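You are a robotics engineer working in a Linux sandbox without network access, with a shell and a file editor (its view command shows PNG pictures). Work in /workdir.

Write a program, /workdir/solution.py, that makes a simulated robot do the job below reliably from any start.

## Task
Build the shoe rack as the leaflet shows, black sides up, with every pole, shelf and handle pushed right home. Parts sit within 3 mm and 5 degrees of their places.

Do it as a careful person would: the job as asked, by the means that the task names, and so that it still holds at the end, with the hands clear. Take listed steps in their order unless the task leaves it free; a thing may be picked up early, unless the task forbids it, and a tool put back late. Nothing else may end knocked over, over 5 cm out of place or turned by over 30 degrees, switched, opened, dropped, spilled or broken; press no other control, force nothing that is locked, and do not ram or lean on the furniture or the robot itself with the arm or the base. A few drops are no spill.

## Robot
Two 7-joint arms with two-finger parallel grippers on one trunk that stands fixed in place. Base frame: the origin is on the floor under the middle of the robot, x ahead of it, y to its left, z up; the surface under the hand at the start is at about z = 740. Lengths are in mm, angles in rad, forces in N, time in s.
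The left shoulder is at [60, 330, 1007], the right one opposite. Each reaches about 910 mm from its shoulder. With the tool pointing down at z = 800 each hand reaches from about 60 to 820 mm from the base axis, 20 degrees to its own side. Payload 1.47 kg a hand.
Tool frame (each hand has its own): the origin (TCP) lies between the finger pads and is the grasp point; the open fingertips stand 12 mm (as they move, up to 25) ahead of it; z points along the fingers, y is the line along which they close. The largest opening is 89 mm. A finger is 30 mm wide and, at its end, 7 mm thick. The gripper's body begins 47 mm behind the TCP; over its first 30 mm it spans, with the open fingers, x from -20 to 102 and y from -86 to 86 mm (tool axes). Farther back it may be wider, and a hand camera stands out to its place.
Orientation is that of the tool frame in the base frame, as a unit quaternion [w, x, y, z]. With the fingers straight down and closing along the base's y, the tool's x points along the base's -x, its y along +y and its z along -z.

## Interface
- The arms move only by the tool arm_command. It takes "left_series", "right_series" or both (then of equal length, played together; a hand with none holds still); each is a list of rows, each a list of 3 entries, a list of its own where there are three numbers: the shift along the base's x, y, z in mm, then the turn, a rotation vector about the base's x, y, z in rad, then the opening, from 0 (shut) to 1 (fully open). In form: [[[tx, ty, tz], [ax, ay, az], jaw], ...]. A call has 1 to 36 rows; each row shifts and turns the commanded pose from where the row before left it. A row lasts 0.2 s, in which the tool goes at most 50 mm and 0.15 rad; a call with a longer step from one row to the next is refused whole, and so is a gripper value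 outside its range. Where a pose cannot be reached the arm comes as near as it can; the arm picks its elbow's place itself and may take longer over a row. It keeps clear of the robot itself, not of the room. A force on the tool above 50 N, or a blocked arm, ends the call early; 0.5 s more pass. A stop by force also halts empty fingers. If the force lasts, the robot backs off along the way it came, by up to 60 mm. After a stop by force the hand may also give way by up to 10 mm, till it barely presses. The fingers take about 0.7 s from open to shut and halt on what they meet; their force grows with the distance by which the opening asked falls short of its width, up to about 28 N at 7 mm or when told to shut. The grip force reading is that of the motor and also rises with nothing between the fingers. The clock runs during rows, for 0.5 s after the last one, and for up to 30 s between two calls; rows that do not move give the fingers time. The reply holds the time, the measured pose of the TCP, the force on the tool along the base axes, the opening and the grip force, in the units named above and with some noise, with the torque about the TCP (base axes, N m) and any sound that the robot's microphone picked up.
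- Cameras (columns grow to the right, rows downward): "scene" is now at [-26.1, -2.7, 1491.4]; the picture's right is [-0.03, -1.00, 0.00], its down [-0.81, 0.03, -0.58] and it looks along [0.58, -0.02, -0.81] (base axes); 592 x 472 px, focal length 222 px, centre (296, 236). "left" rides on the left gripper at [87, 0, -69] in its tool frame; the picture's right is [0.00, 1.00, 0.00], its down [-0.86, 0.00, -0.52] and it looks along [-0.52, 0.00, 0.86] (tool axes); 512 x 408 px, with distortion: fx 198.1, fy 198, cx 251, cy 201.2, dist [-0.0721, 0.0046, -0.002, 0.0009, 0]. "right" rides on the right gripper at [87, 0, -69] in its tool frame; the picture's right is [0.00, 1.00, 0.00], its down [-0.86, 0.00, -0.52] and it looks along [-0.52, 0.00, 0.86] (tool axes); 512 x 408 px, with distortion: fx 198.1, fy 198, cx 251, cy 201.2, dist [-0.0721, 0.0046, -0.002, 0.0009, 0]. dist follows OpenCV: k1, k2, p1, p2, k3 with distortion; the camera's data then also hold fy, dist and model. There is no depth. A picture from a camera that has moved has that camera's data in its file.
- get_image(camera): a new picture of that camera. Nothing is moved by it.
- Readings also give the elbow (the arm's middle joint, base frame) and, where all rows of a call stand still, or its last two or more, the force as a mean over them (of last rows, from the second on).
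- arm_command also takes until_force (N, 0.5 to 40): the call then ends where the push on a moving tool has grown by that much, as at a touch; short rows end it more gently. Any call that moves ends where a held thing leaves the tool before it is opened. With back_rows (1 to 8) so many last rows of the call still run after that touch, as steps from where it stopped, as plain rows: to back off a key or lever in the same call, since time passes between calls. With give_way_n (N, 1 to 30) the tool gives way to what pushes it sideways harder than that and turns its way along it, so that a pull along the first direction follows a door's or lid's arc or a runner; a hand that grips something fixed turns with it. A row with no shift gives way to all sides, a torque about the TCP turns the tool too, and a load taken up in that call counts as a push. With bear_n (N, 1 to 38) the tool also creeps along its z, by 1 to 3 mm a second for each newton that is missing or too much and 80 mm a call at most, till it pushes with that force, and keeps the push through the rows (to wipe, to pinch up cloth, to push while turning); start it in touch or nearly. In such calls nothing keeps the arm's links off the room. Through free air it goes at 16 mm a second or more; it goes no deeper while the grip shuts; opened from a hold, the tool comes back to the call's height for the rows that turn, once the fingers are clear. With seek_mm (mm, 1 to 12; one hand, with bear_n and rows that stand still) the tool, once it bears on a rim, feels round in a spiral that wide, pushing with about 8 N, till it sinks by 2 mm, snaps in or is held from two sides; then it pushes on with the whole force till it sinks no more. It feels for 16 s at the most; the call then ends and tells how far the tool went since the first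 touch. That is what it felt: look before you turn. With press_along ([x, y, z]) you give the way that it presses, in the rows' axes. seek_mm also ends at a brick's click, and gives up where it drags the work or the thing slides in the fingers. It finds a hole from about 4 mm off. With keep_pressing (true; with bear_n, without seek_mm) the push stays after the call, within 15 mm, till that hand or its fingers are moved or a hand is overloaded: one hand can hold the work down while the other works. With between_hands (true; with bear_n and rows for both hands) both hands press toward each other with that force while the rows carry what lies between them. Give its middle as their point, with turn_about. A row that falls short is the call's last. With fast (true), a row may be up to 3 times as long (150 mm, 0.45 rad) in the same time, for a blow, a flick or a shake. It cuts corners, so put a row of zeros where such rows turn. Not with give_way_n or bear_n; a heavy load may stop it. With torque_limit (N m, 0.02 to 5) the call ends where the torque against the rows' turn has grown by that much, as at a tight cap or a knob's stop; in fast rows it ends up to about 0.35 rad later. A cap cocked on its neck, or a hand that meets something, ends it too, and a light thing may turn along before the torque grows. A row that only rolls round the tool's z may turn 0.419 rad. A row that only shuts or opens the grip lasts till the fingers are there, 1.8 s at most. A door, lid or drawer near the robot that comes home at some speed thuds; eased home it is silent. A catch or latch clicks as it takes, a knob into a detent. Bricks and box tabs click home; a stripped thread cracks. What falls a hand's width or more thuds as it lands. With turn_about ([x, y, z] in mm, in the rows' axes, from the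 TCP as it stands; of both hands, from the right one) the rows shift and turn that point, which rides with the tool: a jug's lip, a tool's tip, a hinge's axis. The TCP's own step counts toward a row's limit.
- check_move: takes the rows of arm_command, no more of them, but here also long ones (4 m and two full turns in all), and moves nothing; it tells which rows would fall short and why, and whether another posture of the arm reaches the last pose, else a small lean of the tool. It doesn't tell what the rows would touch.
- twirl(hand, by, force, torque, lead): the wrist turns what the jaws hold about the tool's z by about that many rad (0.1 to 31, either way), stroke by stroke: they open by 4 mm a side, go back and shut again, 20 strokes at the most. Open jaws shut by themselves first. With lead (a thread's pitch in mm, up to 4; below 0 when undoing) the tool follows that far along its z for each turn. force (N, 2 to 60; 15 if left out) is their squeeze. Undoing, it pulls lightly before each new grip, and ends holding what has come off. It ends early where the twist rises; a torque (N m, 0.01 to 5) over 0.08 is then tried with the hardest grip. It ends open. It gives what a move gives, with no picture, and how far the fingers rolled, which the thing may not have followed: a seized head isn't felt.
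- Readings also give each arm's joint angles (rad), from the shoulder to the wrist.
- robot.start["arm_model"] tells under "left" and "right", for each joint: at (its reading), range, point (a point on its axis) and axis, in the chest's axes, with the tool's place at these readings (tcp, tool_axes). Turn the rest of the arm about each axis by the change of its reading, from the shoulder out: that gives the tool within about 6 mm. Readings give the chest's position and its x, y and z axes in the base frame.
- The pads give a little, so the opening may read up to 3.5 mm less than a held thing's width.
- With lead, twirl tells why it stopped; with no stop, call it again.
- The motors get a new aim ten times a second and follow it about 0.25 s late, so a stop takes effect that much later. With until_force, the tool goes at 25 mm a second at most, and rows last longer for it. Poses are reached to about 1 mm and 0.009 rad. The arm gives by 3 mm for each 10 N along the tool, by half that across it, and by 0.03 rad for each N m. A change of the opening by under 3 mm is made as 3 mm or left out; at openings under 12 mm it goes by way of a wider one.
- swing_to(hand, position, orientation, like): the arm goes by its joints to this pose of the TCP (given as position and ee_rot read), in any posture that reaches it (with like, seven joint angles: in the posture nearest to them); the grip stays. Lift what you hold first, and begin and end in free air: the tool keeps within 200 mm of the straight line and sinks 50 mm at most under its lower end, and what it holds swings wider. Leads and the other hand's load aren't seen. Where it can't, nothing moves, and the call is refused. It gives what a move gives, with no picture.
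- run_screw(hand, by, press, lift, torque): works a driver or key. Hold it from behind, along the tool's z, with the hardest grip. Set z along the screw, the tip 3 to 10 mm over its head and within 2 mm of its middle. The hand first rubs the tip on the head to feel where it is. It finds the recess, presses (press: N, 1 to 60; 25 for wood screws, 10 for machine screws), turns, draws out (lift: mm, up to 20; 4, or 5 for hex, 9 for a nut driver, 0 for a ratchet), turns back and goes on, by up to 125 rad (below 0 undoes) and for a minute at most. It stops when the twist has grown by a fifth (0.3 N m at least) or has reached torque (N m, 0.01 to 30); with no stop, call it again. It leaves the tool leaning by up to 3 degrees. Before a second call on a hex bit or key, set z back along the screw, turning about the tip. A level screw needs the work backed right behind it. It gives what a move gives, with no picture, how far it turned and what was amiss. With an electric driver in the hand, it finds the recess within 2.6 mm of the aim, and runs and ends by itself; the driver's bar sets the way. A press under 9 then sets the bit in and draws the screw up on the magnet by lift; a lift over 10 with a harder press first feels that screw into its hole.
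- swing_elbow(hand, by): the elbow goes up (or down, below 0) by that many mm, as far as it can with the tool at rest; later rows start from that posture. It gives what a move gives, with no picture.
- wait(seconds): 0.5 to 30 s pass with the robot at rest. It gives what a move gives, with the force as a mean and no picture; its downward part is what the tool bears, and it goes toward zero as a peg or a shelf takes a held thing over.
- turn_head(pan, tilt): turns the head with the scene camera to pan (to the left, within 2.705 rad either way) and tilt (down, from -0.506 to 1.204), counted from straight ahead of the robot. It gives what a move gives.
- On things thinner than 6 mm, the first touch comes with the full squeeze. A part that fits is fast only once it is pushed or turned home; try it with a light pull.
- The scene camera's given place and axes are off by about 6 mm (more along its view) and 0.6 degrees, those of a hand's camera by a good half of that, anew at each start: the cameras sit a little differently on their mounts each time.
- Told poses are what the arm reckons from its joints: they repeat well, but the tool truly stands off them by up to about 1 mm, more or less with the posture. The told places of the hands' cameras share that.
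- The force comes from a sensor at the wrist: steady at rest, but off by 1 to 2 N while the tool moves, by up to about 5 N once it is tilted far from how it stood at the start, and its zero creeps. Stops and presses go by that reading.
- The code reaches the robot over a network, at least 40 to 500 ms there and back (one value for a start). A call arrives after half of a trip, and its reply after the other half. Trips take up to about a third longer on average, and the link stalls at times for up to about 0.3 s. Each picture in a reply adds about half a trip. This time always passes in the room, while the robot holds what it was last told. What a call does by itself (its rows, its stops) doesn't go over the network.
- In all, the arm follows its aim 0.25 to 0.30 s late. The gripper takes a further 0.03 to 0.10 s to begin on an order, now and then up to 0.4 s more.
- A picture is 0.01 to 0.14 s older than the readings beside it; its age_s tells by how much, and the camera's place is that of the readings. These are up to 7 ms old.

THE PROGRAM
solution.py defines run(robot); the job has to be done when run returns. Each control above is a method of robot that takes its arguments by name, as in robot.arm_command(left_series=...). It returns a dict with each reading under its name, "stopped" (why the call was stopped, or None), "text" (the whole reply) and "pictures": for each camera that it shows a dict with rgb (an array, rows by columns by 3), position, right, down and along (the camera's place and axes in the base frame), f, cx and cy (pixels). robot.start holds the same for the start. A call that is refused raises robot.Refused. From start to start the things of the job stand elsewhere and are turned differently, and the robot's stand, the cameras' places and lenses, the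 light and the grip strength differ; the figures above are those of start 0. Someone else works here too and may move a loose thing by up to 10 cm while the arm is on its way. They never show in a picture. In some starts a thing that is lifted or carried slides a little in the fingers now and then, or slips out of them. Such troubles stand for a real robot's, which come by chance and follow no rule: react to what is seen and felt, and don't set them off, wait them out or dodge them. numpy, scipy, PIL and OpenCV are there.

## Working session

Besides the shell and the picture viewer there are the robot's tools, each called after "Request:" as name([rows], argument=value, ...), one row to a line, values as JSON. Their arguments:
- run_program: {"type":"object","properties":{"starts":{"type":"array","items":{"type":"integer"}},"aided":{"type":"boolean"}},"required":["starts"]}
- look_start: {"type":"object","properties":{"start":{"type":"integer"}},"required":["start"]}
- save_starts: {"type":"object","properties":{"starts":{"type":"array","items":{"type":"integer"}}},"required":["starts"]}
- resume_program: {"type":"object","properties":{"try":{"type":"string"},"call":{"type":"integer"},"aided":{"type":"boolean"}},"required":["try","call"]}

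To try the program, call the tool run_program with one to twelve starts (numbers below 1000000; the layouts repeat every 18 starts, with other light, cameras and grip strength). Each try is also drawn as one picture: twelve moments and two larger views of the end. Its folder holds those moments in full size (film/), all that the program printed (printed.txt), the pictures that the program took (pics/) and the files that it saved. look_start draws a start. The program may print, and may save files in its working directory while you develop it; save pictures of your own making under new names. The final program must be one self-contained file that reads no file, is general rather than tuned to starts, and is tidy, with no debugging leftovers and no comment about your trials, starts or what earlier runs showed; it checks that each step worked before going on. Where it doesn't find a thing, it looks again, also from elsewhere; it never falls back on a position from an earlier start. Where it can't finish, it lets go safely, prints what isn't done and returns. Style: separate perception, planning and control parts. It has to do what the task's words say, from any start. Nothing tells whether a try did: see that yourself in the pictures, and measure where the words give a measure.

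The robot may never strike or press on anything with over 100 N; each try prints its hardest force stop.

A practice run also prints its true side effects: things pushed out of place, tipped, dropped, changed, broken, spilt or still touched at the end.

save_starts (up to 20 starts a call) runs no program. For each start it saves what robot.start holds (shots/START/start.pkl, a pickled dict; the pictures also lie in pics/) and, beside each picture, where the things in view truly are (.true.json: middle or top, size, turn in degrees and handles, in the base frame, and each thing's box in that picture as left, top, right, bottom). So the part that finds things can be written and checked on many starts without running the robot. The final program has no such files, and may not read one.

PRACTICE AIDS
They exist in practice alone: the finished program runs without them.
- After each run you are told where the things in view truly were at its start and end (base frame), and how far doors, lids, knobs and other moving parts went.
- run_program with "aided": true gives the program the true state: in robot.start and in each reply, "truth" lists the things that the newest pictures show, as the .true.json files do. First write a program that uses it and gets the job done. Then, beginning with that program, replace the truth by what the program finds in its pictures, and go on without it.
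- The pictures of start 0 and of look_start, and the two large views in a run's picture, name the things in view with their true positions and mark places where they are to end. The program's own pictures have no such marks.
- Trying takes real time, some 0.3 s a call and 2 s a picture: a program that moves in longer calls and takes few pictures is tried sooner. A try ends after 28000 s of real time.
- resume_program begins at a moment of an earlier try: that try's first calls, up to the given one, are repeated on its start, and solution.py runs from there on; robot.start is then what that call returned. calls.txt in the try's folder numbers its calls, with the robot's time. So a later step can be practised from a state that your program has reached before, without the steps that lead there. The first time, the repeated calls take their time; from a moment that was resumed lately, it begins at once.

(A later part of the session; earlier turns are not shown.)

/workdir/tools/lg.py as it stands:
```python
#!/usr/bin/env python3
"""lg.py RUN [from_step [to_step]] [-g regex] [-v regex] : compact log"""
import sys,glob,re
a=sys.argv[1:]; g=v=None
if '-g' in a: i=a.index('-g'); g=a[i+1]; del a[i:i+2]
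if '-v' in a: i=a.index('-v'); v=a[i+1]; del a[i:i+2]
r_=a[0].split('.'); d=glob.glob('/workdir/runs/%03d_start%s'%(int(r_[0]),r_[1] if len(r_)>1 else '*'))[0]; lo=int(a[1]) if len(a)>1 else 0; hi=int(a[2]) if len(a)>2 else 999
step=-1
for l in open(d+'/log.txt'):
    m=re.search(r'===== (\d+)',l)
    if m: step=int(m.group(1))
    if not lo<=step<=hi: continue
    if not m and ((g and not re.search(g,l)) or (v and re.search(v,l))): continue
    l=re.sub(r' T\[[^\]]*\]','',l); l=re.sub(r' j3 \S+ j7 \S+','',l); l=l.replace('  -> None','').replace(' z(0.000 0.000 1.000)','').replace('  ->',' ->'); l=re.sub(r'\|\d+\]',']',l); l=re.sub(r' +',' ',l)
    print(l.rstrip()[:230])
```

Request:
run_program(starts=[84,85,86,87,88,89,90,91,92,94,95,97], aided=true)

```text
start 84: the program ran to its end; ended at 958 s after 665 calls; force stops 0; side effects: none; picture: runs/066_start84/film.png
truly, at the start (base frame, mm): cloth shelf middle [498.0, 65.0, 763.0], turned -91.0 degrees; cloth shelf middle [472.0, 522.0, 763.0], turned 0.0 degrees; cloth shelf middle [562.0, -409.0, 763.0], turned -178.0 degrees; steel pole middle [717.0, 195.0, 825.0], turned -97.0 degrees; steel pole middle [713.0, 144.0, 825.0], turned -96.0 degrees; steel pole middle [706.0, 97.0, 825.0], turned -96.0 degrees; steel pole middle [700.0, 47.0, 825.0], turned -96.0 degrees; sleeved panel middle [483.0, 327.0, 812.0], turned -91.0 degrees; sleeved panel middle [510.0, -196.0, 812.0], turned -96.0 degrees; steel pole middle [694.0, -3.0, 825.0], turned -96.0 degrees; steel pole middle [692.0, -51.0, 825.0], turned -96.0 degrees; steel pole middle [687.0, -105.0, 825.0], turned -97.0 degrees; steel pole middle [681.0, -152.0, 825.0], turned -96.0 degrees; sleeved panel middle [484.0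, 377.0, 812.0], turned -91.0 degrees; sleeved panel middle [505.0, -246.0, 812.0], turned -96.0 degrees; rack handle middle [294.0, 208.0, 748.0], turned -1.0 degrees
truly, at the end (base frame, mm): cloth shelf middle [500.0, 64.0, 763.0], turned -91.0 degrees; cloth shelf middle [500.0, 64.0, 934.0], turned -91.0 degrees; cloth shelf middle [562.0, -409.0, 763.0], turned -178.0 degrees; steel pole middle [402.0, 267.0, 1022.0], turned -41.0 degrees; steel pole middle [604.0, 265.0, 849.0], turned -34.0 degrees; sleeved panel middle [503.0, 266.0, 846.0], turned -91.0 degrees; sleeved panel middle [497.0, -138.0, 846.0], turned -91.0 degrees; steel pole middle [396.0, -138.0, 1020.0], turned -116.0 degrees; sleeved panel middle [504.0, 265.0, 1018.0], turned -91.0 degrees; sleeved panel middle [498.0, -139.0, 1017.0], turned -91.0 degrees; rack handle middle [294.0, 208.0, 748.0], turned -1.0 degrees; rack handle middle [279.0, -104.0, 748.0], turned 7.0 degrees; peg board middle [484.0, 352.0, 760.0], turned -91.0 degrees
(step 7 call 205) right panel on shelf 1: test drop slide 9/13
(step 8 call 239) left panel on shelf 1: test drop slide 1/13
(step 14 call 508) right panel on shelf 2: test drop route 2/7
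(step 15 call 544) left panel on shelf 2: test drop slide 6/13
(step 15 call 564) left panel on shelf 2: the panel was not on its stand
(step 15 call 584) left panel on shelf 2: the panel was not on its stand
(step 15 call 604) left panel on shelf 2: the panel was not on its stand
(step 15 call 625) left panel on shelf 2: the panel was not on its stand
(step 15 call 645) left panel on shelf 2: the panel was not on its stand
(step 15 call 665) left panel on shelf 2: the panel was not on its stand
NOT DONE ['left panel on shelf 2']
calls 665 clock 958.1 cpu 77

start 85: the program ran to its end; ended at 1318 s after 722 calls; force stops 0; side effects: none; picture: runs/066_start85/film.png
truly, at the start (base frame, mm): cloth shelf middle [510.0, -30.0, 763.0], turned -94.0 degrees; cloth shelf middle [441.0, 461.0, 763.0], turned 2.0 degrees; cloth shelf middle [454.0, -497.0, 763.0], turned 0.0 degrees; steel pole middle [676.0, 124.0, 825.0], turned -82.0 degrees; steel pole middle [686.0, 74.0, 825.0], turned -82.0 degrees; steel pole middle [690.0, 27.0, 825.0], turned -82.0 degrees; steel pole middle [696.0, -23.0, 825.0], turned -82.0 degrees; sleeved panel middle [487.0, 245.0, 812.0], turned -99.0 degrees; sleeved panel middle [612.0, -294.0, 812.0], turned -86.0 degrees; steel pole middle [703.0, -73.0, 825.0], turned -82.0 degrees; steel pole middle [712.0, -120.0, 825.0], turned -82.0 degrees; steel pole middle [721.0, -173.0, 825.0], turned -82.0 degrees; steel pole middle [727.0, -221.0, 825.0], turned -82.0 degrees; sleeved panel middle [494.0, 294.0, 812.0], turned -99.0 degrees; sleeved panel middle [615.0, -344.0, 812.0], turned -86.0 degrees; rack handle middle [286.0, 122.0, 748.0], turned -9.0 degrees
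truly, at the end (base frame, mm): cloth shelf middle [513.0, -31.0, 763.0], turned -93.0 degrees; cloth shelf middle [514.0, -32.0, 935.0], turned -93.0 degrees; cloth shelf middle [454.0, -497.0, 763.0], turned 0.0 degrees; steel pole middle [626.0, 165.0, 1022.0], turned -80.0 degrees; steel pole middle [424.0, 176.0, 1023.0], turned -83.0 degrees; sleeved panel middle [525.0, 171.0, 846.0], turned -93.0 degrees; sleeved panel middle [502.0, -234.0, 846.0], turned -93.0 degrees; steel pole middle [401.0, -228.0, 1020.0], turned -130.0 degrees; steel pole middle [604.0, -240.0, 1020.0], turned -82.0 degrees; sleeved panel middle [621.0, 304.0, 769.0], turned 37.0 degrees; sleeved panel middle [501.0, -234.0, 1017.0], turned -93.0 degrees; rack handle middle [286.0, 122.0, 748.0], turned -9.0 degrees; rack handle middle [315.0, -124.0, 748.0], turned 5.0 degrees; peg board middle [491.0, 271.0, 760.0], turned -99.0 degrees; leaflet middle [823.0, 388.0, 873.0], turned -88.0 degrees; pole block middle [702.0, -48.0, 760.0], turned -82.0 degrees
(step 7 call 203) right panel on shelf 1: test drop slide 8/13
(step 8 call 235) left panel on shelf 1: test drop route 0/2
(step 14 call 508) right panel on shelf 2: test drop route 0/11
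(step 15 call 540) left panel on shelf 2: test drop route 5/7
(step 15 call 568) left panel on shelf 2: the panel did not come between the fingers
(step 15 call 599) left panel on shelf 2: the panel did not come between the fingers
(step 15 call 630) left panel on shelf 2: the panel did not come between the fingers
(step 15 call 660) left panel on shelf 2: the panel did not come between the fingers
(step 15 call 691) left panel on shelf 2: the panel did not come between the fingers
(step 15 call 722) left panel on shelf 2: the panel did not come between the fingers
NOT DONE ['left panel on shelf 2']
calls 722 clock 1318.0 cpu 74

start 86: the program ran to its end; ended at 995 s after 615 calls; force stops 0; side effects: none; picture: runs/066_start86/film.png
truly, at the start (base frame, mm): cloth shelf middle [488.0, 80.0, 763.0], turned -98.0 degrees; cloth shelf middle [475.0, 555.0, 763.0], turned 0.0 degrees; cloth shelf middle [456.0, -394.0, 763.0], turned 4.0 degrees; steel pole middle [705.0, 163.0, 825.0], turned -94.0 degrees; steel pole middle [704.0, 112.0, 825.0], turned -94.0 degrees; steel pole middle [698.0, 65.0, 825.0], turned -94.0 degrees; steel pole middle [694.0, 15.0, 825.0], turned -94.0 degrees; sleeved panel middle [465.0, 359.0, 812.0], turned -92.0 degrees; sleeved panel middle [484.0, -181.0, 812.0], turned -92.0 degrees; steel pole middle [690.0, -35.0, 825.0], turned -94.0 degrees; steel pole middle [690.0, -83.0, 825.0], turned -94.0 degrees; steel pole middle [687.0, -137.0, 825.0], turned -94.0 degrees; steel pole middle [683.0, -185.0, 825.0], turned -94.0 degrees; sleeved panel middle [467.0, 409.0, 812.0], turned -92.0 degrees; sleeved panel middle [483.0, -231.0, 812.0], turned -92.0 degrees; rack handle middle [279.0,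 196.0, 748.0], turned 0.0 degrees
truly, at the end (base frame, mm): cloth shelf middle [492.0, 81.0, 763.0], turned -98.0 degrees; cloth shelf middle [492.0, 81.0, 935.0], turned -98.0 degrees; cloth shelf middle [456.0, -394.0, 763.0], turned 4.0 degrees; steel pole middle [620.0, 267.0, 1022.0], turned -86.0 degrees; steel pole middle [419.0, 295.0, 1023.0], turned -31.0 degrees; sleeved panel middle [520.0, 282.0, 846.0], turned -98.0 degrees; sleeved panel middle [464.0, -120.0, 846.0], turned -98.0 degrees; steel pole middle [364.0, -106.0, 1020.0], turned -125.0 degrees; steel pole middle [565.0, -133.0, 1019.0], turned -87.0 degrees; sleeved panel middle [467.0, 409.0, 812.0], turned -92.0 degrees; sleeved panel middle [462.0, -173.0, 812.0], turned -96.0 degrees; rack handle middle [279.0, 196.0, 748.0], turned 0.0 degrees; rack handle middle [280.0, -48.0, 748.0], turned -3.0 degrees; peg board middle [484.0, -206.0, 760.0], turned -92.0 degrees; pole block middle [694.0, -10.0, 760.0], turned -94.0 degrees
(step 7 call 197) right panel on shelf 1: test drop route 1/2
(step 8 call 242) left panel on shelf 1: test drop route 2/5
(step 14 call 498) right panel on shelf 2: the part slipped out of the right hand
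(step 14 call 508) right panel on shelf 2: test drop route 5/7
(step 14 call 528) right panel on shelf 2: the panel was not on its stand
(step 14 call 549) right panel on shelf 2: the panel was not on its stand
(step 14 call 571) right panel on shelf 2: the panel was not on its stand
(step 14 call 593) right panel on shelf 2: the panel was not on its stand
(step 14 call 615) right panel on shelf 2: the panel was not on its stand
NOT DONE ['right panel on shelf 2']
calls 615 clock 994.8 cpu 63

start 87: the program ran to its end; ended at 470 s after 324 calls; force stops 0; side effects: none; picture: runs/066_start87/film.png
truly, at the start (base frame, mm): cloth shelf middle [467.0, 98.0, 763.0], turned -91.0 degrees; cloth shelf middle [446.0, 572.0, 763.0], turned 1.0 degrees; cloth shelf middle [556.0, -379.0, 763.0], turned -1.0 degrees; steel pole middle [692.0, 140.0, 825.0], turned -94.0 degrees; steel pole middle [690.0, 90.0, 825.0], turned -94.0 degrees; steel pole middle [684.0, 43.0, 825.0], turned -94.0 degrees; steel pole middle [681.0, -8.0, 825.0], turned -94.0 degrees; sleeved panel middle [514.0, 358.0, 812.0], turned -88.0 degrees; sleeved panel middle [500.0, -185.0, 812.0], turned -90.0 degrees; steel pole middle [677.0, -58.0, 825.0], turned -94.0 degrees; steel pole middle [676.0, -106.0, 825.0], turned -94.0 degrees; steel pole middle [673.0, -160.0, 825.0], turned -95.0 degrees; steel pole middle [669.0, -208.0, 825.0], turned -94.0 degrees; sleeved panel middle [512.0, 408.0, 812.0], turned -88.0 degrees; sleeved panel middle [500.0, -235.0, 812.0], turned -90.0 degrees; rack handle middle [270.0, 186.0, 748.0], turned 1.0 degrees
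truly, at the end (base frame, mm): cloth shelf middle [468.0, 97.0, 763.0], turned -90.0 degrees; cloth shelf middle [446.0, 572.0, 763.0], turned 1.0 degrees; cloth shelf middle [556.0, -379.0, 763.0], turned -1.0 degrees; steel pole middle [692.0, 140.0, 825.0], turned -95.0 degrees; steel pole middle [691.0, 90.0, 825.0], turned -94.0 degrees; steel pole middle [571.0, 299.0, 849.0], turned -24.0 degrees; steel pole middle [368.0, 300.0, 850.0], turned -41.0 degrees; sleeved panel middle [514.0, 358.0, 812.0], turned -88.0 degrees; sleeved panel middle [523.0, -173.0, 774.0], turned -83.0 degrees; steel pole middle [365.0, -105.0, 849.0], turned -131.0 degrees; steel pole middle [569.0, -106.0, 849.0], turned -141.0 degrees; steel pole middle [673.0, -160.0, 825.0], turned -95.0 degrees; steel pole middle [669.0, -208.0, 825.0], turned -94.0 degrees; sleeved panel middle [512.0, 408.0, 812.0], turned -88.0 degrees; sleeved panel middle [500.0, -243.0, 813.0], turned -90.0 degrees; rack handle middle [270.0, 186.0, 748.0], turned 1.0 degrees
(step 7 call 207) right panel on shelf 1: test drop route 0/3
(step 7 call 227) right panel on shelf 1: the panel lies where the hand cannot get at it
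(step 7 call 246) right panel on shelf 1: the panel lies where the hand cannot get at it
(step 7 call 265) right panel on shelf 1: the panel lies where the hand cannot get at it
(step 7 call 285) right panel on shelf 1: the panel lies where the hand cannot get at it
(step 7 call 305) right panel on shelf 1: the panel lies where the hand cannot get at it
(step 7 call 324) right panel on shelf 1: the panel lies where the hand cannot get at it
NOT DONE ['right panel on shelf 1']
calls 324 clock 469.3 cpu 51

start 88: the program ran to its end; ended at 559 s after 340 calls; force stops 0; side effects: none; picture: runs/066_start88/film.png
truly, at the start (base frame, mm): cloth shelf middle [480.0, -20.0, 763.0], turned -90.0 degrees; cloth shelf middle [481.0, 435.0, 763.0], turned 1.0 degrees; cloth shelf middle [529.0, -478.0, 763.0], turned 0.0 degrees; steel pole middle [666.0, 167.0, 825.0], turned -87.0 degrees; steel pole middle [671.0, 117.0, 825.0], turned -87.0 degrees; steel pole middle [670.0, 70.0, 825.0], turned -87.0 degrees; steel pole middle [673.0, 19.0, 825.0], turned -87.0 degrees; sleeved panel middle [504.0, 231.0, 812.0], turned -87.0 degrees; sleeved panel middle [492.0, -270.0, 812.0], turned -89.0 degrees; steel pole middle [675.0, -31.0, 825.0], turned -87.0 degrees; steel pole middle [680.0, -79.0, 825.0], turned -87.0 degrees; steel pole middle [683.0, -133.0, 825.0], turned -88.0 degrees; steel pole middle [685.0, -181.0, 825.0], turned -87.0 degrees; sleeved panel middle [502.0, 281.0, 812.0], turned -87.0 degrees; sleeved panel middle [493.0, -320.0, 812.0], turned -89.0 degrees; rack handle middle [307.0, 171.0, 748.0], turned 3.0 degrees
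truly, at the end (base frame, mm): cloth shelf middle [483.0, -21.0, 763.0], turned -90.0 degrees; cloth shelf middle [481.0, 435.0, 763.0], turned 1.0 degrees; cloth shelf middle [529.0, -478.0, 763.0], turned 0.0 degrees; steel pole middle [666.0, 167.0, 825.0], turned -88.0 degrees; steel pole middle [671.0, 117.0, 825.0], turned -87.0 degrees; steel pole middle [583.0, 182.0, 849.0], turned -29.0 degrees; steel pole middle [380.0, 181.0, 850.0], turned -35.0 degrees; sleeved panel middle [450.0, 236.0, 790.0], turned -87.0 degrees; sleeved panel middle [483.0, -223.0, 846.0], turned -89.0 degrees; steel pole middle [382.0, -224.0, 849.0], turned -145.0 degrees; steel pole middle [585.0, -223.0, 849.0], turned -147.0 degrees; steel pole middle [683.0, -133.0, 825.0], turned -88.0 degrees; steel pole middle [685.0, -181.0, 825.0], turned -87.0 degrees; sleeved panel middle [502.0, 290.0, 813.0], turned -88.0 degrees; sleeved panel middle [493.0, -320.0, 812.0], turned -89.0 degrees; rack handle middle [305.0, 171.0, 748.0], turned 4.0 degrees
(step 7 call 199) right panel on shelf 1: test drop route 1/2
(step 8 call 231) left panel on shelf 1: the part slipped out of the left hand
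(step 8 call 244) left panel on shelf 1: test drop slide 4/14
(step 8 call 263) left panel on shelf 1: the panel lies where the hand cannot get at it
(step 8 call 282) left panel on shelf 1: the panel lies where the hand cannot get at it
(step 8 call 301) left panel on shelf 1: the panel lies where the hand cannot get at it
(step 8 call 320) left panel on shelf 1: the panel lies where the hand cannot get at it
(step 8 call 340) left panel on shelf 1: the panel lies where the hand cannot get at it
NOT DONE ['left panel on shelf 1']
calls 340 clock 558.2 cpu 45

start 89: the program ran to its end; ended at 862 s after 496 calls; force stops 0; side effects: none; picture: runs/066_start89/film.png
truly, at the start (base frame, mm): cloth shelf middle [530.0, -120.0, 763.0], turned -90.0 degrees; cloth shelf middle [529.0, 360.0, 763.0], turned 1.0 degrees; cloth shelf middle [632.0, -586.0, 763.0], turned -1.0 degrees; steel pole middle [686.0, 28.0, 825.0], turned -79.0 degrees; steel pole middle [699.0, -21.0, 825.0], turned -79.0 degrees; steel pole middle [705.0, -68.0, 825.0], turned -79.0 degrees; steel pole middle [715.0, -118.0, 825.0], turned -79.0 degrees; sleeved panel middle [569.0, 153.0, 812.0], turned -94.0 degrees; sleeved panel middle [624.0, -386.0, 812.0], turned -92.0 degrees; steel pole middle [725.0, -167.0, 825.0], turned -79.0 degrees; steel pole middle [737.0, -214.0, 825.0], turned -79.0 degrees; steel pole middle [749.0, -266.0, 825.0], turned -79.0 degrees; steel pole middle [758.0, -313.0, 825.0], turned -79.0 degrees; sleeved panel middle [572.0, 203.0, 812.0], turned -94.0 degrees; sleeved panel middle [622.0, -436.0, 812.0], turned -92.0 degrees; rack handle middle [337.0, 23.0, 748.0], turned 9.0 degrees
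truly, at the end (base frame, mm): cloth shelf middle [521.0, -120.0, 763.0], turned -91.0 degrees; cloth shelf middle [521.0, -120.0, 935.0], turned -91.0 degrees; cloth shelf middle [632.0, -586.0, 763.0], turned -1.0 degrees; steel pole middle [624.0, 82.0, 1021.0], turned -92.0 degrees; steel pole middle [421.0, 84.0, 1020.0], turned -85.0 degrees; sleeved panel middle [525.0, 83.0, 846.0], turned -90.0 degrees; sleeved panel middle [519.0, -322.0, 846.0], turned -91.0 degrees; steel pole middle [621.0, -323.0, 849.0], turned -59.0 degrees; steel pole middle [529.0, -324.0, 951.0], turned -90.0 degrees; steel pole middle [758.0, -312.0, 825.0], turned -79.0 degrees; sleeved panel middle [572.0, 203.0, 812.0], turned -94.0 degrees; sleeved panel middle [622.0, -436.0, 812.0], turned -92.0 degrees; rack handle middle [337.0, 23.0, 748.0], turned 9.0 degrees; rack handle middle [334.0, -228.0, 748.0], turned -4.0 degrees
(step 7 call 201) right panel on shelf 1: test drop slide 12/13
(step 8 call 232) left panel on shelf 1: test drop route 0/2
(step 12 call 444) front right pole on shelf 2: the part was not under the fingers that were to press it
(step 12 call 452) front right pole on shelf 2: the part was not under the fingers that were to press it
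(step 12 call 460) front right pole on shelf 2: the part was not under the fingers that were to press it
(step 12 call 469) front right pole on shelf 2: the part was not under the fingers that were to press it
(step 12 call 478) front right pole on shelf 2: the part was not under the fingers that were to press it
(step 12 call 487) front right pole on shelf 2: the part was not under the fingers that were to press it
(step 12 call 496) front right pole on shelf 2: the part was not under the fingers that were to press it
NOT DONE ['front right pole on shelf 2']
calls 496 clock 861.1 cpu 27

start 90: the program ran to its end; ended at 938 s after 616 calls; force stops 0; side effects: none; picture: runs/066_start90/film.png
truly, at the start (base frame, mm): cloth shelf middle [461.0, -37.0, 763.0], turned -90.0 degrees; cloth shelf middle [470.0, 460.0, 763.0], turned 1.0 degrees; cloth shelf middle [473.0, -503.0, 763.0], turned -1.0 degrees; steel pole middle [667.0, 102.0, 825.0], turned -86.0 degrees; steel pole middle [674.0, 52.0, 825.0], turned -86.0 degrees; steel pole middle [675.0, 5.0, 825.0], turned -86.0 degrees; steel pole middle [679.0, -46.0, 825.0], turned -86.0 degrees; sleeved panel middle [525.0, 258.0, 812.0], turned -88.0 degrees; sleeved panel middle [470.0, -299.0, 812.0], turned -90.0 degrees; steel pole middle [683.0, -96.0, 825.0], turned -86.0 degrees; steel pole middle [689.0, -144.0, 825.0], turned -86.0 degrees; steel pole middle [694.0, -197.0, 825.0], turned -86.0 degrees; steel pole middle [698.0, -245.0, 825.0], turned -86.0 degrees; sleeved panel middle [524.0, 308.0, 812.0], turned -88.0 degrees; sleeved panel middle [470.0, -349.0, 812.0], turned -90.0 degrees; rack handle middle [279.0, 130.0, 748.0], turned -1.0 degrees
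truly, at the end (base frame, mm): cloth shelf middle [463.0, -39.0, 763.0], turned -91.0 degrees; cloth shelf middle [464.0, -39.0, 934.0], turned -91.0 degrees; cloth shelf middle [473.0, -503.0, 763.0], turned -1.0 degrees; steel pole middle [567.0, 162.0, 1021.0], turned -83.0 degrees; steel pole middle [364.0, 164.0, 1022.0], turned -40.0 degrees; sleeved panel middle [466.0, 163.0, 846.0], turned -91.0 degrees; sleeved panel middle [461.0, -242.0, 846.0], turned -91.0 degrees; steel pole middle [563.0, -243.0, 848.0], turned -141.0 degrees; steel pole middle [361.0, -241.0, 1020.0], turned -156.0 degrees; steel pole middle [564.0, -243.0, 1019.0], turned -83.0 degrees; sleeved panel middle [524.0, 308.0, 812.0], turned -88.0 degrees; sleeved panel middle [517.0, -368.0, 781.0], turned -77.0 degrees; rack handle middle [279.0, 130.0, 748.0], turned -1.0 degrees; rack handle middle [284.0, -114.0, 748.0], turned 1.0 degrees
(step 7 call 201) right panel on shelf 1: test drop slide 6/13
(step 8 call 232) left panel on shelf 1: test drop route 0/3
(step 14 call 505) right panel on shelf 2: test drop route 5/7
(step 14 call 524) right panel on shelf 2: the panel lies where the hand cannot get at it
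(step 14 call 542) right panel on shelf 2: the panel lies where the hand cannot get at it
(step 14 call 561) right panel on shelf 2: the panel lies where the hand cannot get at it
(step 14 call 579) right panel on shelf 2: the panel lies where the hand cannot get at it
(step 14 call 597) right panel on shelf 2: the panel lies where the hand cannot get at it
(step 14 call 616) right panel on shelf 2: the panel lies where the hand cannot get at it
NOT DONE ['right panel on shelf 2']
calls 616 clock 937.9 cpu 75

start 91: the program ran to its end; ended at 678 s after 379 calls; force stops 0; side effects: none; picture: runs/066_start91/film.png
truly, at the start (base frame, mm): cloth shelf middle [529.0, -8.0, 763.0], turned -88.0 degrees; cloth shelf middle [494.0, 447.0, 763.0], turned 0.0 degrees; cloth shelf middle [534.0, -512.0, 763.0], turned 0.0 degrees; steel pole middle [695.0, 181.0, 825.0], turned -92.0 degrees; steel pole middle [696.0, 131.0, 825.0], turned -92.0 degrees; steel pole middle [692.0, 83.0, 825.0], turned -92.0 degrees; steel pole middle [690.0, 33.0, 825.0], turned -92.0 degrees; sleeved panel middle [543.0, 250.0, 812.0], turned -90.0 degrees; sleeved panel middle [654.0, -283.0, 812.0], turned -83.0 degrees; steel pole middle [689.0, -17.0, 825.0], turned -92.0 degrees; steel pole middle [690.0, -65.0, 825.0], turned -92.0 degrees; steel pole middle [689.0, -119.0, 825.0], turned -92.0 degrees; steel pole middle [687.0, -167.0, 825.0], turned -92.0 degrees; sleeved panel middle [543.0, 300.0, 812.0], turned -90.0 degrees; sleeved panel middle [660.0, -333.0, 812.0], turned -83.0 degrees; rack handle middle [346.0, 129.0, 748.0], turned 3.0 degrees
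truly, at the end (base frame, mm): cloth shelf middle [532.0, -5.0, 763.0], turned -88.0 degrees; cloth shelf middle [494.0, 447.0, 763.0], turned 0.0 degrees; cloth shelf middle [534.0, -512.0, 763.0], turned 0.0 degrees; steel pole middle [696.0, 181.0, 825.0], turned -92.0 degrees; steel pole middle [696.0, 131.0, 825.0], turned -92.0 degrees; steel pole middle [626.0, 201.0, 850.0], turned -33.0 degrees; steel pole middle [423.0, 194.0, 850.0], turned -37.0 degrees; sleeved panel middle [547.0, 217.0, 809.0], turned -88.0 degrees; sleeved panel middle [539.0, -206.0, 846.0], turned -88.0 degrees; steel pole middle [437.0, -210.0, 849.0], turned -130.0 degrees; steel pole middle [640.0, -203.0, 849.0], turned -152.0 degrees; steel pole middle [687.0, -119.0, 825.0], turned -93.0 degrees; steel pole middle [685.0, -167.0, 825.0], turned -92.0 degrees; sleeved panel middle [543.0, 300.0, 812.0], turned -90.0 degrees; sleeved panel middle [660.0, -335.0, 812.0], turned -83.0 degrees; rack handle middle [346.0, 129.0, 748.0], turned 3.0 degrees
(step 7 call 206) right panel on shelf 1: test drop route 0/4
(step 8 call 255) left panel on shelf 1: test drop route 1/2
(step 8 call 276) left panel on shelf 1: the panel was not on its stand
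(step 8 call 296) left panel on shelf 1: the panel was not on its stand
(step 8 call 317) left panel on shelf 1: the panel was not on its stand
(step 8 call 337) left panel on shelf 1: the panel was not on its stand
(step 8 call 357) left panel on shelf 1: the panel was not on its stand
(step 8 call 379) left panel on shelf 1: the panel was not on its stand
NOT DONE ['left panel on shelf 1']
calls 379 clock 676.9 cpu 57

start 92: the program ran to its end; ended at 948 s after 652 calls; force stops 0; side effects: none; picture: runs/066_start92/film.png
truly, at the start (base frame, mm): cloth shelf middle [501.0, -74.0, 763.0], turned -92.0 degrees; cloth shelf middle [471.0, 409.0, 763.0], turned 0.0 degrees; cloth shelf middle [472.0, -548.0, 763.0], turned 3.0 degrees; steel pole middle [663.0, 73.0, 825.0], turned -91.0 degrees; steel pole middle [665.0, 22.0, 825.0], turned -91.0 degrees; steel pole middle [662.0, -25.0, 825.0], turned -91.0 degrees; steel pole middle [661.0, -76.0, 825.0], turned -91.0 degrees; sleeved panel middle [476.0, 186.0, 812.0], turned -94.0 degrees; sleeved panel middle [494.0, -333.0, 812.0], turned -92.0 degrees; steel pole middle [660.0, -126.0, 825.0], turned -91.0 degrees; steel pole middle [662.0, -174.0, 825.0], turned -91.0 degrees; steel pole middle [663.0, -228.0, 825.0], turned -91.0 degrees; steel pole middle [662.0, -276.0, 825.0], turned -91.0 degrees; sleeved panel middle [480.0, 236.0, 812.0], turned -94.0 degrees; sleeved panel middle [492.0, -383.0, 812.0], turned -92.0 degrees; rack handle middle [293.0, 71.0, 748.0], turned 0.0 degrees
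truly, at the end (base frame, mm): cloth shelf middle [505.0, -80.0, 763.0], turned -92.0 degrees; cloth shelf middle [505.0, -81.0, 935.0], turned -92.0 degrees; cloth shelf middle [472.0, -548.0, 763.0], turned 3.0 degrees; steel pole middle [614.0, 116.0, 1022.0], turned -102.0 degrees; steel pole middle [411.0, 124.0, 1022.0], turned -109.0 degrees; steel pole middle [412.0, 126.0, 849.0], turned -57.0 degrees; sleeved panel middle [424.0, 273.0, 771.0], turned 36.0 degrees; sleeved panel middle [496.0, -283.0, 846.0], turned -92.0 degrees; steel pole middle [395.0, -279.0, 1021.0], turned -92.0 degrees; steel pole middle [598.0, -287.0, 1020.0], turned -92.0 degrees; sleeved panel middle [512.0, 120.0, 1018.0], turned -92.0 degrees; sleeved panel middle [495.0, -283.0, 1017.0], turned -92.0 degrees; rack handle middle [293.0, 71.0, 748.0], turned 0.0 degrees; rack handle middle [286.0, -183.0, 748.0], turned -9.0 degrees; peg board middle [483.0, 227.0, 760.0], turned -96.0 degrees
(step 7 call 210) right panel on shelf 1: test drop route 2/4
(step 8 call 255) left panel on shelf 1: test drop route 1/4
(step 8 call 275) left panel on shelf 1: the panel did not slide down the poles
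(step 8 call 280) left panel on shelf 1: the panel did not slide down the poles
(step 14 call 528) right panel on shelf 2: test drop route 3/7
(step 15 call 583) left panel on shelf 2: test drop slide 6/13
(step 15 call 619) left panel on shelf 2: the panel did not slide down the poles
(step 15 call 627) left panel on shelf 2: the panel did not slide down the poles
(step 15 call 636) left panel on shelf 2: the panel did not slide down the poles
(step 15 call 645) left panel on shelf 2: the panel did not slide down the poles
NOT DONE []
calls 652 clock 947.5 cpu 43

start 94: the program ran to its end; ended at 952 s after 630 calls; force stops 0; side effects: none; picture: runs/066_start94/film.png
truly, at the start (base frame, mm): cloth shelf middle [484.0, -45.0, 763.0], turned -90.0 degrees; cloth shelf middle [479.0, 466.0, 763.0], turned 1.0 degrees; cloth shelf middle [490.0, -511.0, 763.0], turned 0.0 degrees; steel pole middle [683.0, 124.0, 825.0], turned -93.0 degrees; steel pole middle [683.0, 73.0, 825.0], turned -92.0 degrees; steel pole middle [678.0, 26.0, 825.0], turned -92.0 degrees; steel pole middle [676.0, -25.0, 825.0], turned -92.0 degrees; sleeved panel middle [494.0, 240.0, 812.0], turned -98.0 degrees; sleeved panel middle [458.0, -301.0, 812.0], turned -91.0 degrees; steel pole middle [674.0, -75.0, 825.0], turned -92.0 degrees; steel pole middle [675.0, -123.0, 825.0], turned -92.0 degrees; steel pole middle [674.0, -177.0, 825.0], turned -93.0 degrees; steel pole middle [672.0, -225.0, 825.0], turned -92.0 degrees; sleeved panel middle [501.0, 290.0, 812.0], turned -98.0 degrees; sleeved panel middle [457.0, -351.0, 812.0], turned -91.0 degrees; rack handle middle [294.0, 97.0, 748.0], turned -4.0 degrees
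truly, at the end (base frame, mm): cloth shelf middle [487.0, -46.0, 763.0], turned -89.0 degrees; cloth shelf middle [488.0, -46.0, 934.0], turned -89.0 degrees; cloth shelf middle [490.0, -511.0, 763.0], turned 0.0 degrees; steel pole middle [587.0, 158.0, 1021.0], turned -92.0 degrees; steel pole middle [384.0, 155.0, 1022.0], turned -48.0 degrees; sleeved panel middle [486.0, 156.0, 846.0], turned -90.0 degrees; sleeved panel middle [489.0, -249.0, 846.0], turned -89.0 degrees; steel pole middle [389.0, -250.0, 1020.0], turned -123.0 degrees; steel pole middle [592.0, -247.0, 1019.0], turned -93.0 degrees; sleeved panel middle [501.0, 290.0, 812.0], turned -98.0 degrees; sleeved panel middle [486.0, -333.0, 773.0], turned 6.0 degrees; rack handle middle [294.0, 97.0, 748.0], turned -4.0 degrees; rack handle middle [280.0, -154.0, 748.0], turned 5.0 degrees
(step 7 call 204) right panel on shelf 1: test drop slide 1/13
(step 8 call 249) left panel on shelf 1: test drop route 0/2
(step 14 call 510) right panel on shelf 2: test drop route 6/7
(step 14 call 529) right panel on shelf 2: the panel lies where the hand cannot get at it
(step 14 call 547) right panel on shelf 2: the panel lies where the hand cannot get at it
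(step 14 call 565) right panel on shelf 2: the panel lies where the hand cannot get at it
(step 14 call 592) right panel on shelf 2: the panel stand was not found
(step 14 call 612) right panel on shelf 2: the panel lies where the hand cannot get at it
(step 14 call 630) right panel on shelf 2: the panel lies where the hand cannot get at it
NOT DONE ['right panel on shelf 2']
calls 630 clock 952.1 cpu 69

start 95: the program ran to its end; ended at 1145 s after 633 calls; force stops 0; side effects: none; picture: runs/066_start95/film.png
truly, at the start (base frame, mm): cloth shelf middle [486.0, -18.0, 763.0], turned -89.0 degrees; cloth shelf middle [475.0, 455.0, 763.0], turned 0.0 degrees; cloth shelf middle [662.0, -508.0, 763.0], turned -179.0 degrees; steel pole middle [648.0, 176.0, 825.0], turned -90.0 degrees; steel pole middle [650.0, 125.0, 825.0], turned -90.0 degrees; steel pole middle [648.0, 78.0, 825.0], turned -90.0 degrees; steel pole middle [648.0, 27.0, 825.0], turned -90.0 degrees; sleeved panel middle [562.0, 248.0, 812.0], turned -97.0 degrees; sleeved panel middle [480.0, -287.0, 812.0], turned -85.0 degrees; steel pole middle [648.0, -23.0, 825.0], turned -90.0 degrees; steel pole middle [650.0, -71.0, 825.0], turned -90.0 degrees; steel pole middle [651.0, -125.0, 825.0], turned -90.0 degrees; steel pole middle [651.0, -173.0, 825.0], turned -90.0 degrees; sleeved panel middle [568.0, 298.0, 812.0], turned -97.0 degrees; sleeved panel middle [485.0, -336.0, 812.0], turned -85.0 degrees; rack handle middle [301.0, 123.0, 748.0], turned 3.0 degrees
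truly, at the end (base frame, mm): cloth shelf middle [488.0, -23.0, 763.0], turned -89.0 degrees; cloth shelf middle [489.0, -23.0, 935.0], turned -89.0 degrees; cloth shelf middle [662.0, -508.0, 763.0], turned -179.0 degrees; steel pole middle [586.0, 181.0, 1022.0], turned -91.0 degrees; steel pole middle [383.0, 177.0, 1023.0], turned -96.0 degrees; sleeved panel middle [485.0, 179.0, 846.0], turned -89.0 degrees; sleeved panel middle [492.0, -225.0, 846.0], turned -89.0 degrees; steel pole middle [391.0, -228.0, 1020.0], turned -92.0 degrees; sleeved panel middle [539.0, 360.0, 765.0], turned 83.0 degrees; sleeved panel middle [492.0, -225.0, 1017.0], turned -89.0 degrees; rack handle middle [301.0, 123.0, 748.0], turned 3.0 degrees; rack handle middle [279.0, -139.0, 748.0], turned 4.0 degrees
(step 7 call 205) right panel on shelf 1: test drop route 2/4
(step 8 call 237) left panel on shelf 1: test drop route 1/6
(step 14 call 478) right panel on shelf 2: test drop route 2/7
(step 15 call 523) left panel on shelf 2: test drop route 1/7
(step 15 call 542) left panel on shelf 2: the panel lies where the hand cannot get at it
(step 15 call 560) left panel on shelf 2: the panel lies where the hand cannot get at it
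(step 15 call 579) left panel on shelf 2: the panel lies where the hand cannot get at it
(step 15 call 597) left panel on shelf 2: the panel lies where the hand cannot get at it
(step 15 call 615) left panel on shelf 2: the panel lies where the hand cannot get at it
(step 15 call 633) left panel on shelf 2: the panel lies where the hand cannot get at it
NOT DONE ['left panel on shelf 2']
calls 633 clock 1144.4 cpu 68

start 97: the program ran to its end; ended at 558 s after 356 calls; force stops 0; side effects: none; picture: runs/066_start97/film.png
truly, at the start (base frame, mm): cloth shelf middle [477.0, -14.0, 763.0], turned -93.0 degrees; cloth shelf middle [475.0, 455.0, 763.0], turned 0.0 degrees; cloth shelf middle [486.0, -493.0, 763.0], turned 0.0 degrees; steel pole middle [647.0, 117.0, 825.0], turned -71.0 degrees; steel pole middle [665.0, 70.0, 825.0], turned -71.0 degrees; steel pole middle [678.0, 25.0, 825.0], turned -71.0 degrees; steel pole middle [695.0, -23.0, 825.0], turned -71.0 degrees; sleeved panel middle [500.0, 247.0, 812.0], turned -85.0 degrees; sleeved panel middle [507.0, -289.0, 812.0], turned -85.0 degrees; steel pole middle [711.0, -70.0, 825.0], turned -71.0 degrees; steel pole middle [729.0, -115.0, 825.0], turned -71.0 degrees; steel pole middle [748.0, -166.0, 825.0], turned -71.0 degrees; steel pole middle [763.0, -211.0, 825.0], turned -71.0 degrees; sleeved panel middle [496.0, 296.0, 812.0], turned -85.0 degrees; sleeved panel middle [512.0, -339.0, 812.0], turned -85.0 degrees; rack handle middle [267.0, 124.0, 748.0], turned 0.0 degrees
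truly, at the end (base frame, mm): cloth shelf middle [480.0, -14.0, 763.0], turned -93.0 degrees; cloth shelf middle [475.0, 455.0, 763.0], turned 0.0 degrees; cloth shelf middle [486.0, -493.0, 763.0], turned 0.0 degrees; steel pole middle [647.0, 117.0, 825.0], turned -71.0 degrees; steel pole middle [665.0, 71.0, 825.0], turned -71.0 degrees; steel pole middle [591.0, 183.0, 849.0], turned -30.0 degrees; steel pole middle [388.0, 193.0, 850.0], turned -35.0 degrees; sleeved panel middle [544.0, 249.0, 785.0], turned -89.0 degrees; sleeved panel middle [469.0, -216.0, 846.0], turned -92.0 degrees; steel pole middle [368.0, -211.0, 849.0], turned -122.0 degrees; steel pole middle [571.0, -221.0, 849.0], turned -46.0 degrees; steel pole middle [748.0, -166.0, 825.0], turned -71.0 degrees; steel pole middle [763.0, -211.0, 825.0], turned -71.0 degrees; sleeved panel middle [495.0, 305.0, 813.0], turned -85.0 degrees; sleeved panel middle [512.0, -339.0, 812.0], turned -85.0 degrees; rack handle middle [267.0, 124.0, 748.0], turned 0.0 degrees
(step 7 call 206) right panel on shelf 1: test drop slide 10/13
(step 8 call 242) left panel on shelf 1: test drop slide 2/13
(step 8 call 260) left panel on shelf 1: the panel lies where the hand cannot get at it
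(step 8 call 279) left panel on shelf 1: the panel lies where the hand cannot get at it
(step 8 call 298) left panel on shelf 1: the panel lies where the hand cannot get at it
(step 8 call 318) left panel on shelf 1: the panel lies where the hand cannot get at it
(step 8 call 337) left panel on shelf 1: the panel lies where the hand cannot get at it
(step 8 call 356) left panel on shelf 1: the panel lies where the hand cannot get at it
NOT DONE ['left panel on shelf 1']
calls 356 clock 557.0 cpu 58
```

```bash
cd /workdir; python3 tools/lg.py 66.89 12 12 -v 'raise_elbow|find_on_table|route' | cut -c1-230 | head -60
```

```text
[412] ===== 12 front right pole on shelf 2
[413] travel left at <300.9 319.3 1180.0 y-2.86 z(-0.006 -0.002 -1.000)> F[-0.1 0. -0.1] o0.0 sw5
[413] best_stance -> (-0.168, (0.262, 25))
[414] grip -> 24.000 right at <299.8 -560.1 1179.1 y-43.54 z(0.004 0.005 -1.000)> F[-0.2 -0.1 0. ] o24.0 sw4
[415] travel right at <742.9 -265.0 938.5 y-9.41 z(0.254 -0.037 -0.967)> F[ 0.1 -0.5 -0.1] o24.0 sw13
[416] view 416 right
[416] truth pa[530, 83, 846]|-90.0,0 pa[532, -322, 846]|-90.0,0
[419] align right at <744.0 -262.8 878.5 y-9.41 z(0.254 -0.037 -0.967)> F[ 0.4 -0.3 0.2] o24.0 sw12
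[420] grip -> 10.000 right at <744.0 -263.1 878.5 y-9.38 z(0.253 -0.041 -0.966)> F[ 0.3 -1.5 0.3] o10.0 sw12
[422] view 422 right
[422] HELD pole truth-belief [ 4.1 -1.4 -0.1] tilt 2 yaw -79.0
[422] truth pa[530, 83, 846]|-90.0,0 pa[532, -322, 846]|-90.0,0
[422] best_stance -> (0.017, 0)
[423] travel right at <383.7 -325.0 1113.7 y1.44 z(0.252 0.015 -0.968)> F[ 0.2 -0.3 0.1] o10.0 sw-15
[424] view 424 right
[424] HELD pole truth-belief [ 3.8 -0.9 0.8] tilt 2 yaw -68.0
[424] truth pa[530, 83, 846]|-90.0,0 pa[532, -322, 846]|-90.0,0
[424] find_sockets -> {(-1, -1):[ 428.9 -322.3 957. ]}
[425] travel right at <427.6 -323.1 1104.3 y1.32 z(0.258 0.015 -0.966)> F[ 0.4 -0.2 -0.1] o10.0 sw-12
[429] align right at <429.0 -323.7 1106.3 y1.32 z(0.260 0.015 -0.966)> F[ 0.1 -0.3 0. ] o10.0 sw-12
[430] touch -> True right at <429.0 -323.5 1083.1 y1.32 z(0.258 0.015 -0.966)> F[ 0.2 -0.4 0.4] o10.0 sw-12
[431] touch -> False right at <431.0 -323.2 1080.9 y1.35 z(0.275 0.011 -0.961)> F[ 0.8 -0.6 15.8] o10.0 sw-12
[432] grip -> 25.700 right at <430.8 -323.3 1080.8 y1.35 z(0.275 0.011 -0.961)> F[ 0.5 -0.7 0.4] o25.7 sw-12
[434] grip -> 0.000 right at <428.5 -323.2 1135.8 y1.27 z(0.258 0.021 -0.966)> F[ 0.7 -0.3 0. ] o0.0 sw-12
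[434] best_stance -> (0.021, 0.087)
[435] travel right at <426.8 -322.2 1144.4 y1.26 z(0.088 0.003 -0.996)> F[ 0.4 -0.9 -0.8] o0.0 sw-10
[435] align right at <426.8 -322.2 1144.4 y1.26 z(0.088 0.003 -0.996)> F[ 0.4 -0.9 -0.8] o0.0 sw-10
[436] touch -> True right at <426.7 -322.1 1129.4 y1.26 z(0.088 0.003 -0.996)> F[ 0.6 -0.5 0.5] o0.0 sw-10
[440] press -> 1075.541 right at <425.3 -321.2 1099.5 y1.37 z(0.058 0.005 -0.998)> F[ 0.4 -0.3 0.4] o0.0 sw-9
[441] travel right at <426.4 -322.8 1144.1 y0.91 z(0.086 0.005 -0.996)> F[ 0.4 -0.5 0. ] o0.0 sw-9
[441] best_stance -> (0.080, 0.349)
[442] travel right at <444.7 -298.9 1145.8 y4.68 z(0.340 0.026 -0.940)> F[ 0.2 -0.3 0.6] o0.0 sw-13
[443] grip -> 60.500 right at <444.8 -299.2 1145.3 y4.56 z(0.338 0.025 -0.941)> F[ 0.3 -0.4 0.4] o60.5 sw-13
[444] view 444 right
[444] truth pa[525, 83, 846]|-90.0,0 pa[519, -322, 846]|-91.0,0
[444] find_shelf_outline -> (<521.5 -117.9 911.0 y-0.79>, 0.780)
[444] find_rack_end -> (<521.5 -117.9 911.0 y-0.80>, 0.955)
[444] track_rack -> 8.757
[444] EXC Mishap('the part was not under the fingers that were to press it')
[444] ===== 12 front right pole on shelf 2
[445] grip -> 0.000 right at <444.8 -299.2 1145.3 y4.56 z(0.338 0.025 -0.941)> F[ 0.3 -0.4 0.4] o0.0 sw-13
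[445] best_stance -> (0.030, 0.087)
[446] travel right at <414.4 -319.9 1144.0 y1.61 z(0.088 0.001 -0.996)> F[ 0.1 -0.3 0.3] o0.0 sw-10
[446] align right at <414.4 -319.9 1144.0 y1.61 z(0.088 0.001 -0.996)> F[ 0.1 -0.3 0.3] o0.0 sw-10
[447] touch -> False right at <414.8 -320.1 1116.0 y1.73 z(0.086 -0.001 -0.996)> F[ 0.4 -0.2 0.5] o0.0 sw-10
[448] press -> 1084.589 right at <415.1 -319.6 1108.5 y1.73 z(0.086 -0.001 -0.996)> F[ 0.1 -0.7 0.2] o0.0 sw-10
[449] travel right at <414.3 -319.8 1144.0 y1.61 z(0.086 -0.001 -0.996)> F[ 0.7 0.1 -0.2] o0.0 sw-10
[449] best_stance -> (0.085, 0.349)
[450] travel right at <434.3 -298.4 1145.8 y4.73 z(0.338 0.032 -0.941)> F[ 0.2 -0.3 0.6] o0.0 sw-14
[451] grip -> 60.500 right at <434.3 -298.5 1146.1 y4.73 z(0.338 0.032 -0.941)> F[ 0.5 -0.2 0.6] o60.5 sw-14
[452] view 452 right
[452] truth pa[525, 83, 846]|-90.0,0 pa[519, -322, 846]|-91.0,0
[452] find_shelf_outline -> (<521.6 -117.7 911.0 y-0.74>, 0.711)
[452] find_rack_end -> (<521.5 -117.8 911.0 y-0.72>, 0.971)
[452] track_rack -> 0.111
[452] EXC Mishap('the part was not under the fingers that were to press it')
[452] ===== 12 front right pole on shelf 2
[453] grip -> 0.000 right at <434.3 -298.5 1146.1 y4.73 z(0.338 0.032 -0.941)> F[ 0.3 -0.2 0.3] o0.0 sw-14
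[453] best_stance -> (0.029, 0.087)
[454] travel right at <414.3 -319.6 1145.0 y1.59 z(0.088 0.007 -0.996)> F[0.1 0. 0.2] o0.0 sw-10
```

```bash
cd /workdir && python3 tools/lg.py 66.92 8 8 -v 'raise_elbow|find_on_table|route|best_stance' | cut -c1-200 | sed -n '14,110p' | grep -v "travel\|  truth $"
```

```text
[254] >> heard: thud
[255] grip -> 0.000 left at <509.2 171.5 1068.9 y-2.54 z(0.076 0.006 -0.997)> F[0.4 0.3 0. ] o0.0 sw-2
[255] ===== 8 left panel on shelf 1
[256] grip -> 39.900 left at <509.1 171.5 1069.0 y-2.54 z(0.076 0.006 -0.997)> F[0.5 0.3 0.1] o39.9 sw-2
[258] view 258 left
[258] truth pa[483, 174, 826]|-91.0,10 pa[496, -279, 846]|-92.0,0
[258] find_panel
[261] view 261 left
[261] truth pa[483, 174, 826]|-91.0,10 pa[496, -279, 846]|-92.0,0
[261] find_panel -> <491.1 169.3 872.0 y-2.06>
[261] best_hold -> <0.0 0.0 3.0 y0.00 z(0.087 0.000 -0.996)>
[262] grip -> 23.900 left at <444.5 188.5 1002.5 y-3.92 z(0.342 -0.028 -0.939)> F[0.8 0.4 0.4] o23.9 sw-9
[264] align left at <491.2 169.3 875.1 y-2.06 z(0.090 -0.006 -0.996)> F[0.1 0.2 0.1] o23.9 sw1
[265] grip -> 1.500 left at <491.3 169.3 875.0 y-2.06 z(0.092 -0.006 -0.996)> F[0.4 0.3 0. ] o1.5 sw1
[268] view 268 left
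[268] HELD panel truth-belief [-8.3 1.1 13.5] tilt 7 yaw -92.0
[268] truth pa[501, 173, 1018]|-92.0,7 pa[496, -279, 846]|-92.0,0 pa[483, 229, 812]|-97.0,0
[268] find_shelf_outline -> (<500.3 -76.1 740.0 y-1.57>, 0.885)
[268] find_rack_end -> (<500.0 -76.5 740.0 y-1.62>, 0.995)
[268] track_rack -> 1.358
[273] align left at <506.4 126.7 1068.3 y-2.06 z(0.096 -0.006 -0.995)> F[0.1 0.2 0. ] o1.5 sw-1
[274] touch -> True left at <506.8 125.9 1027.2 y-2.06 z(0.096 -0.006 -0.995)> F[ 0.3 0.4 -0.4] o1.5 sw-1
[275] EXC Miss('the panel did not slide down the poles')
[275] ===== 8 left panel on shelf 1
[277] view 277 left
[277] HELD panel truth-belief [-8.9 1.2 14.3] tilt 9 yaw -91.0
[277] truth pa[498, 173, 1020]|-91.0,9 pa[496, -279, 846]|-92.0,0 pa[483, 229, 812]|-97.0,0
[277] find_shelf_outline -> (<500.9 -76.2 740.0 y-1.57>, 0.872)
[277] find_rack_end -> (<500.8 -76.7 740.0 y-1.61>, 0.995)
[277] track_rack -> 0.794
[278] align left at <506.5 126.1 1068.6 y-1.48 z(0.094 -0.005 -0.996)> F[0.2 0. 0. ] o1.5 sw-1
[279] touch -> True left at <506.0 126.1 1023.0 y-1.48 z(0.094 -0.005 -0.996)> F[ 0.3 0.4 -0.2] o1.5 sw-1
[280] EXC Miss('the panel did not slide down the poles')
[280] ===== 8 left panel on shelf 1
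[282] view 282 left
[282] HELD panel truth-belief [-9.2 1.1 14.9] tilt 10 yaw -91.0
[282] truth pa[499, 173, 1021]|-91.0,10 pa[496, -279, 846]|-92.0,0 pa[483, 229, 812]|-97.0,0
[282] find_shelf_outline -> (<500.2 -76.2 740.0 y-1.59>, 0.849)
[282] find_rack_end -> (<500.1 -76.7 740.0 y-1.60>, 0.995)
[282] track_rack -> 0.713
[284] align left at <506.6 129.5 1068.2 y-1.48 z(0.088 -0.005 -0.996)> F[ 0.2 0.2 -0.2] o1.5 sw-1
[286] touch -> False left at <506.2 130.1 905.6 y-1.48 z(0.098 -0.005 -0.995)> F[ 0.1 0.7 -0.1] o1.5 sw2
[287] grip -> 23.900 left at <506.1 129.1 905.6 y-1.48 z(0.098 -0.005 -0.995)> F[ 0.3 0.3 -0.2] o23.9 sw2
```

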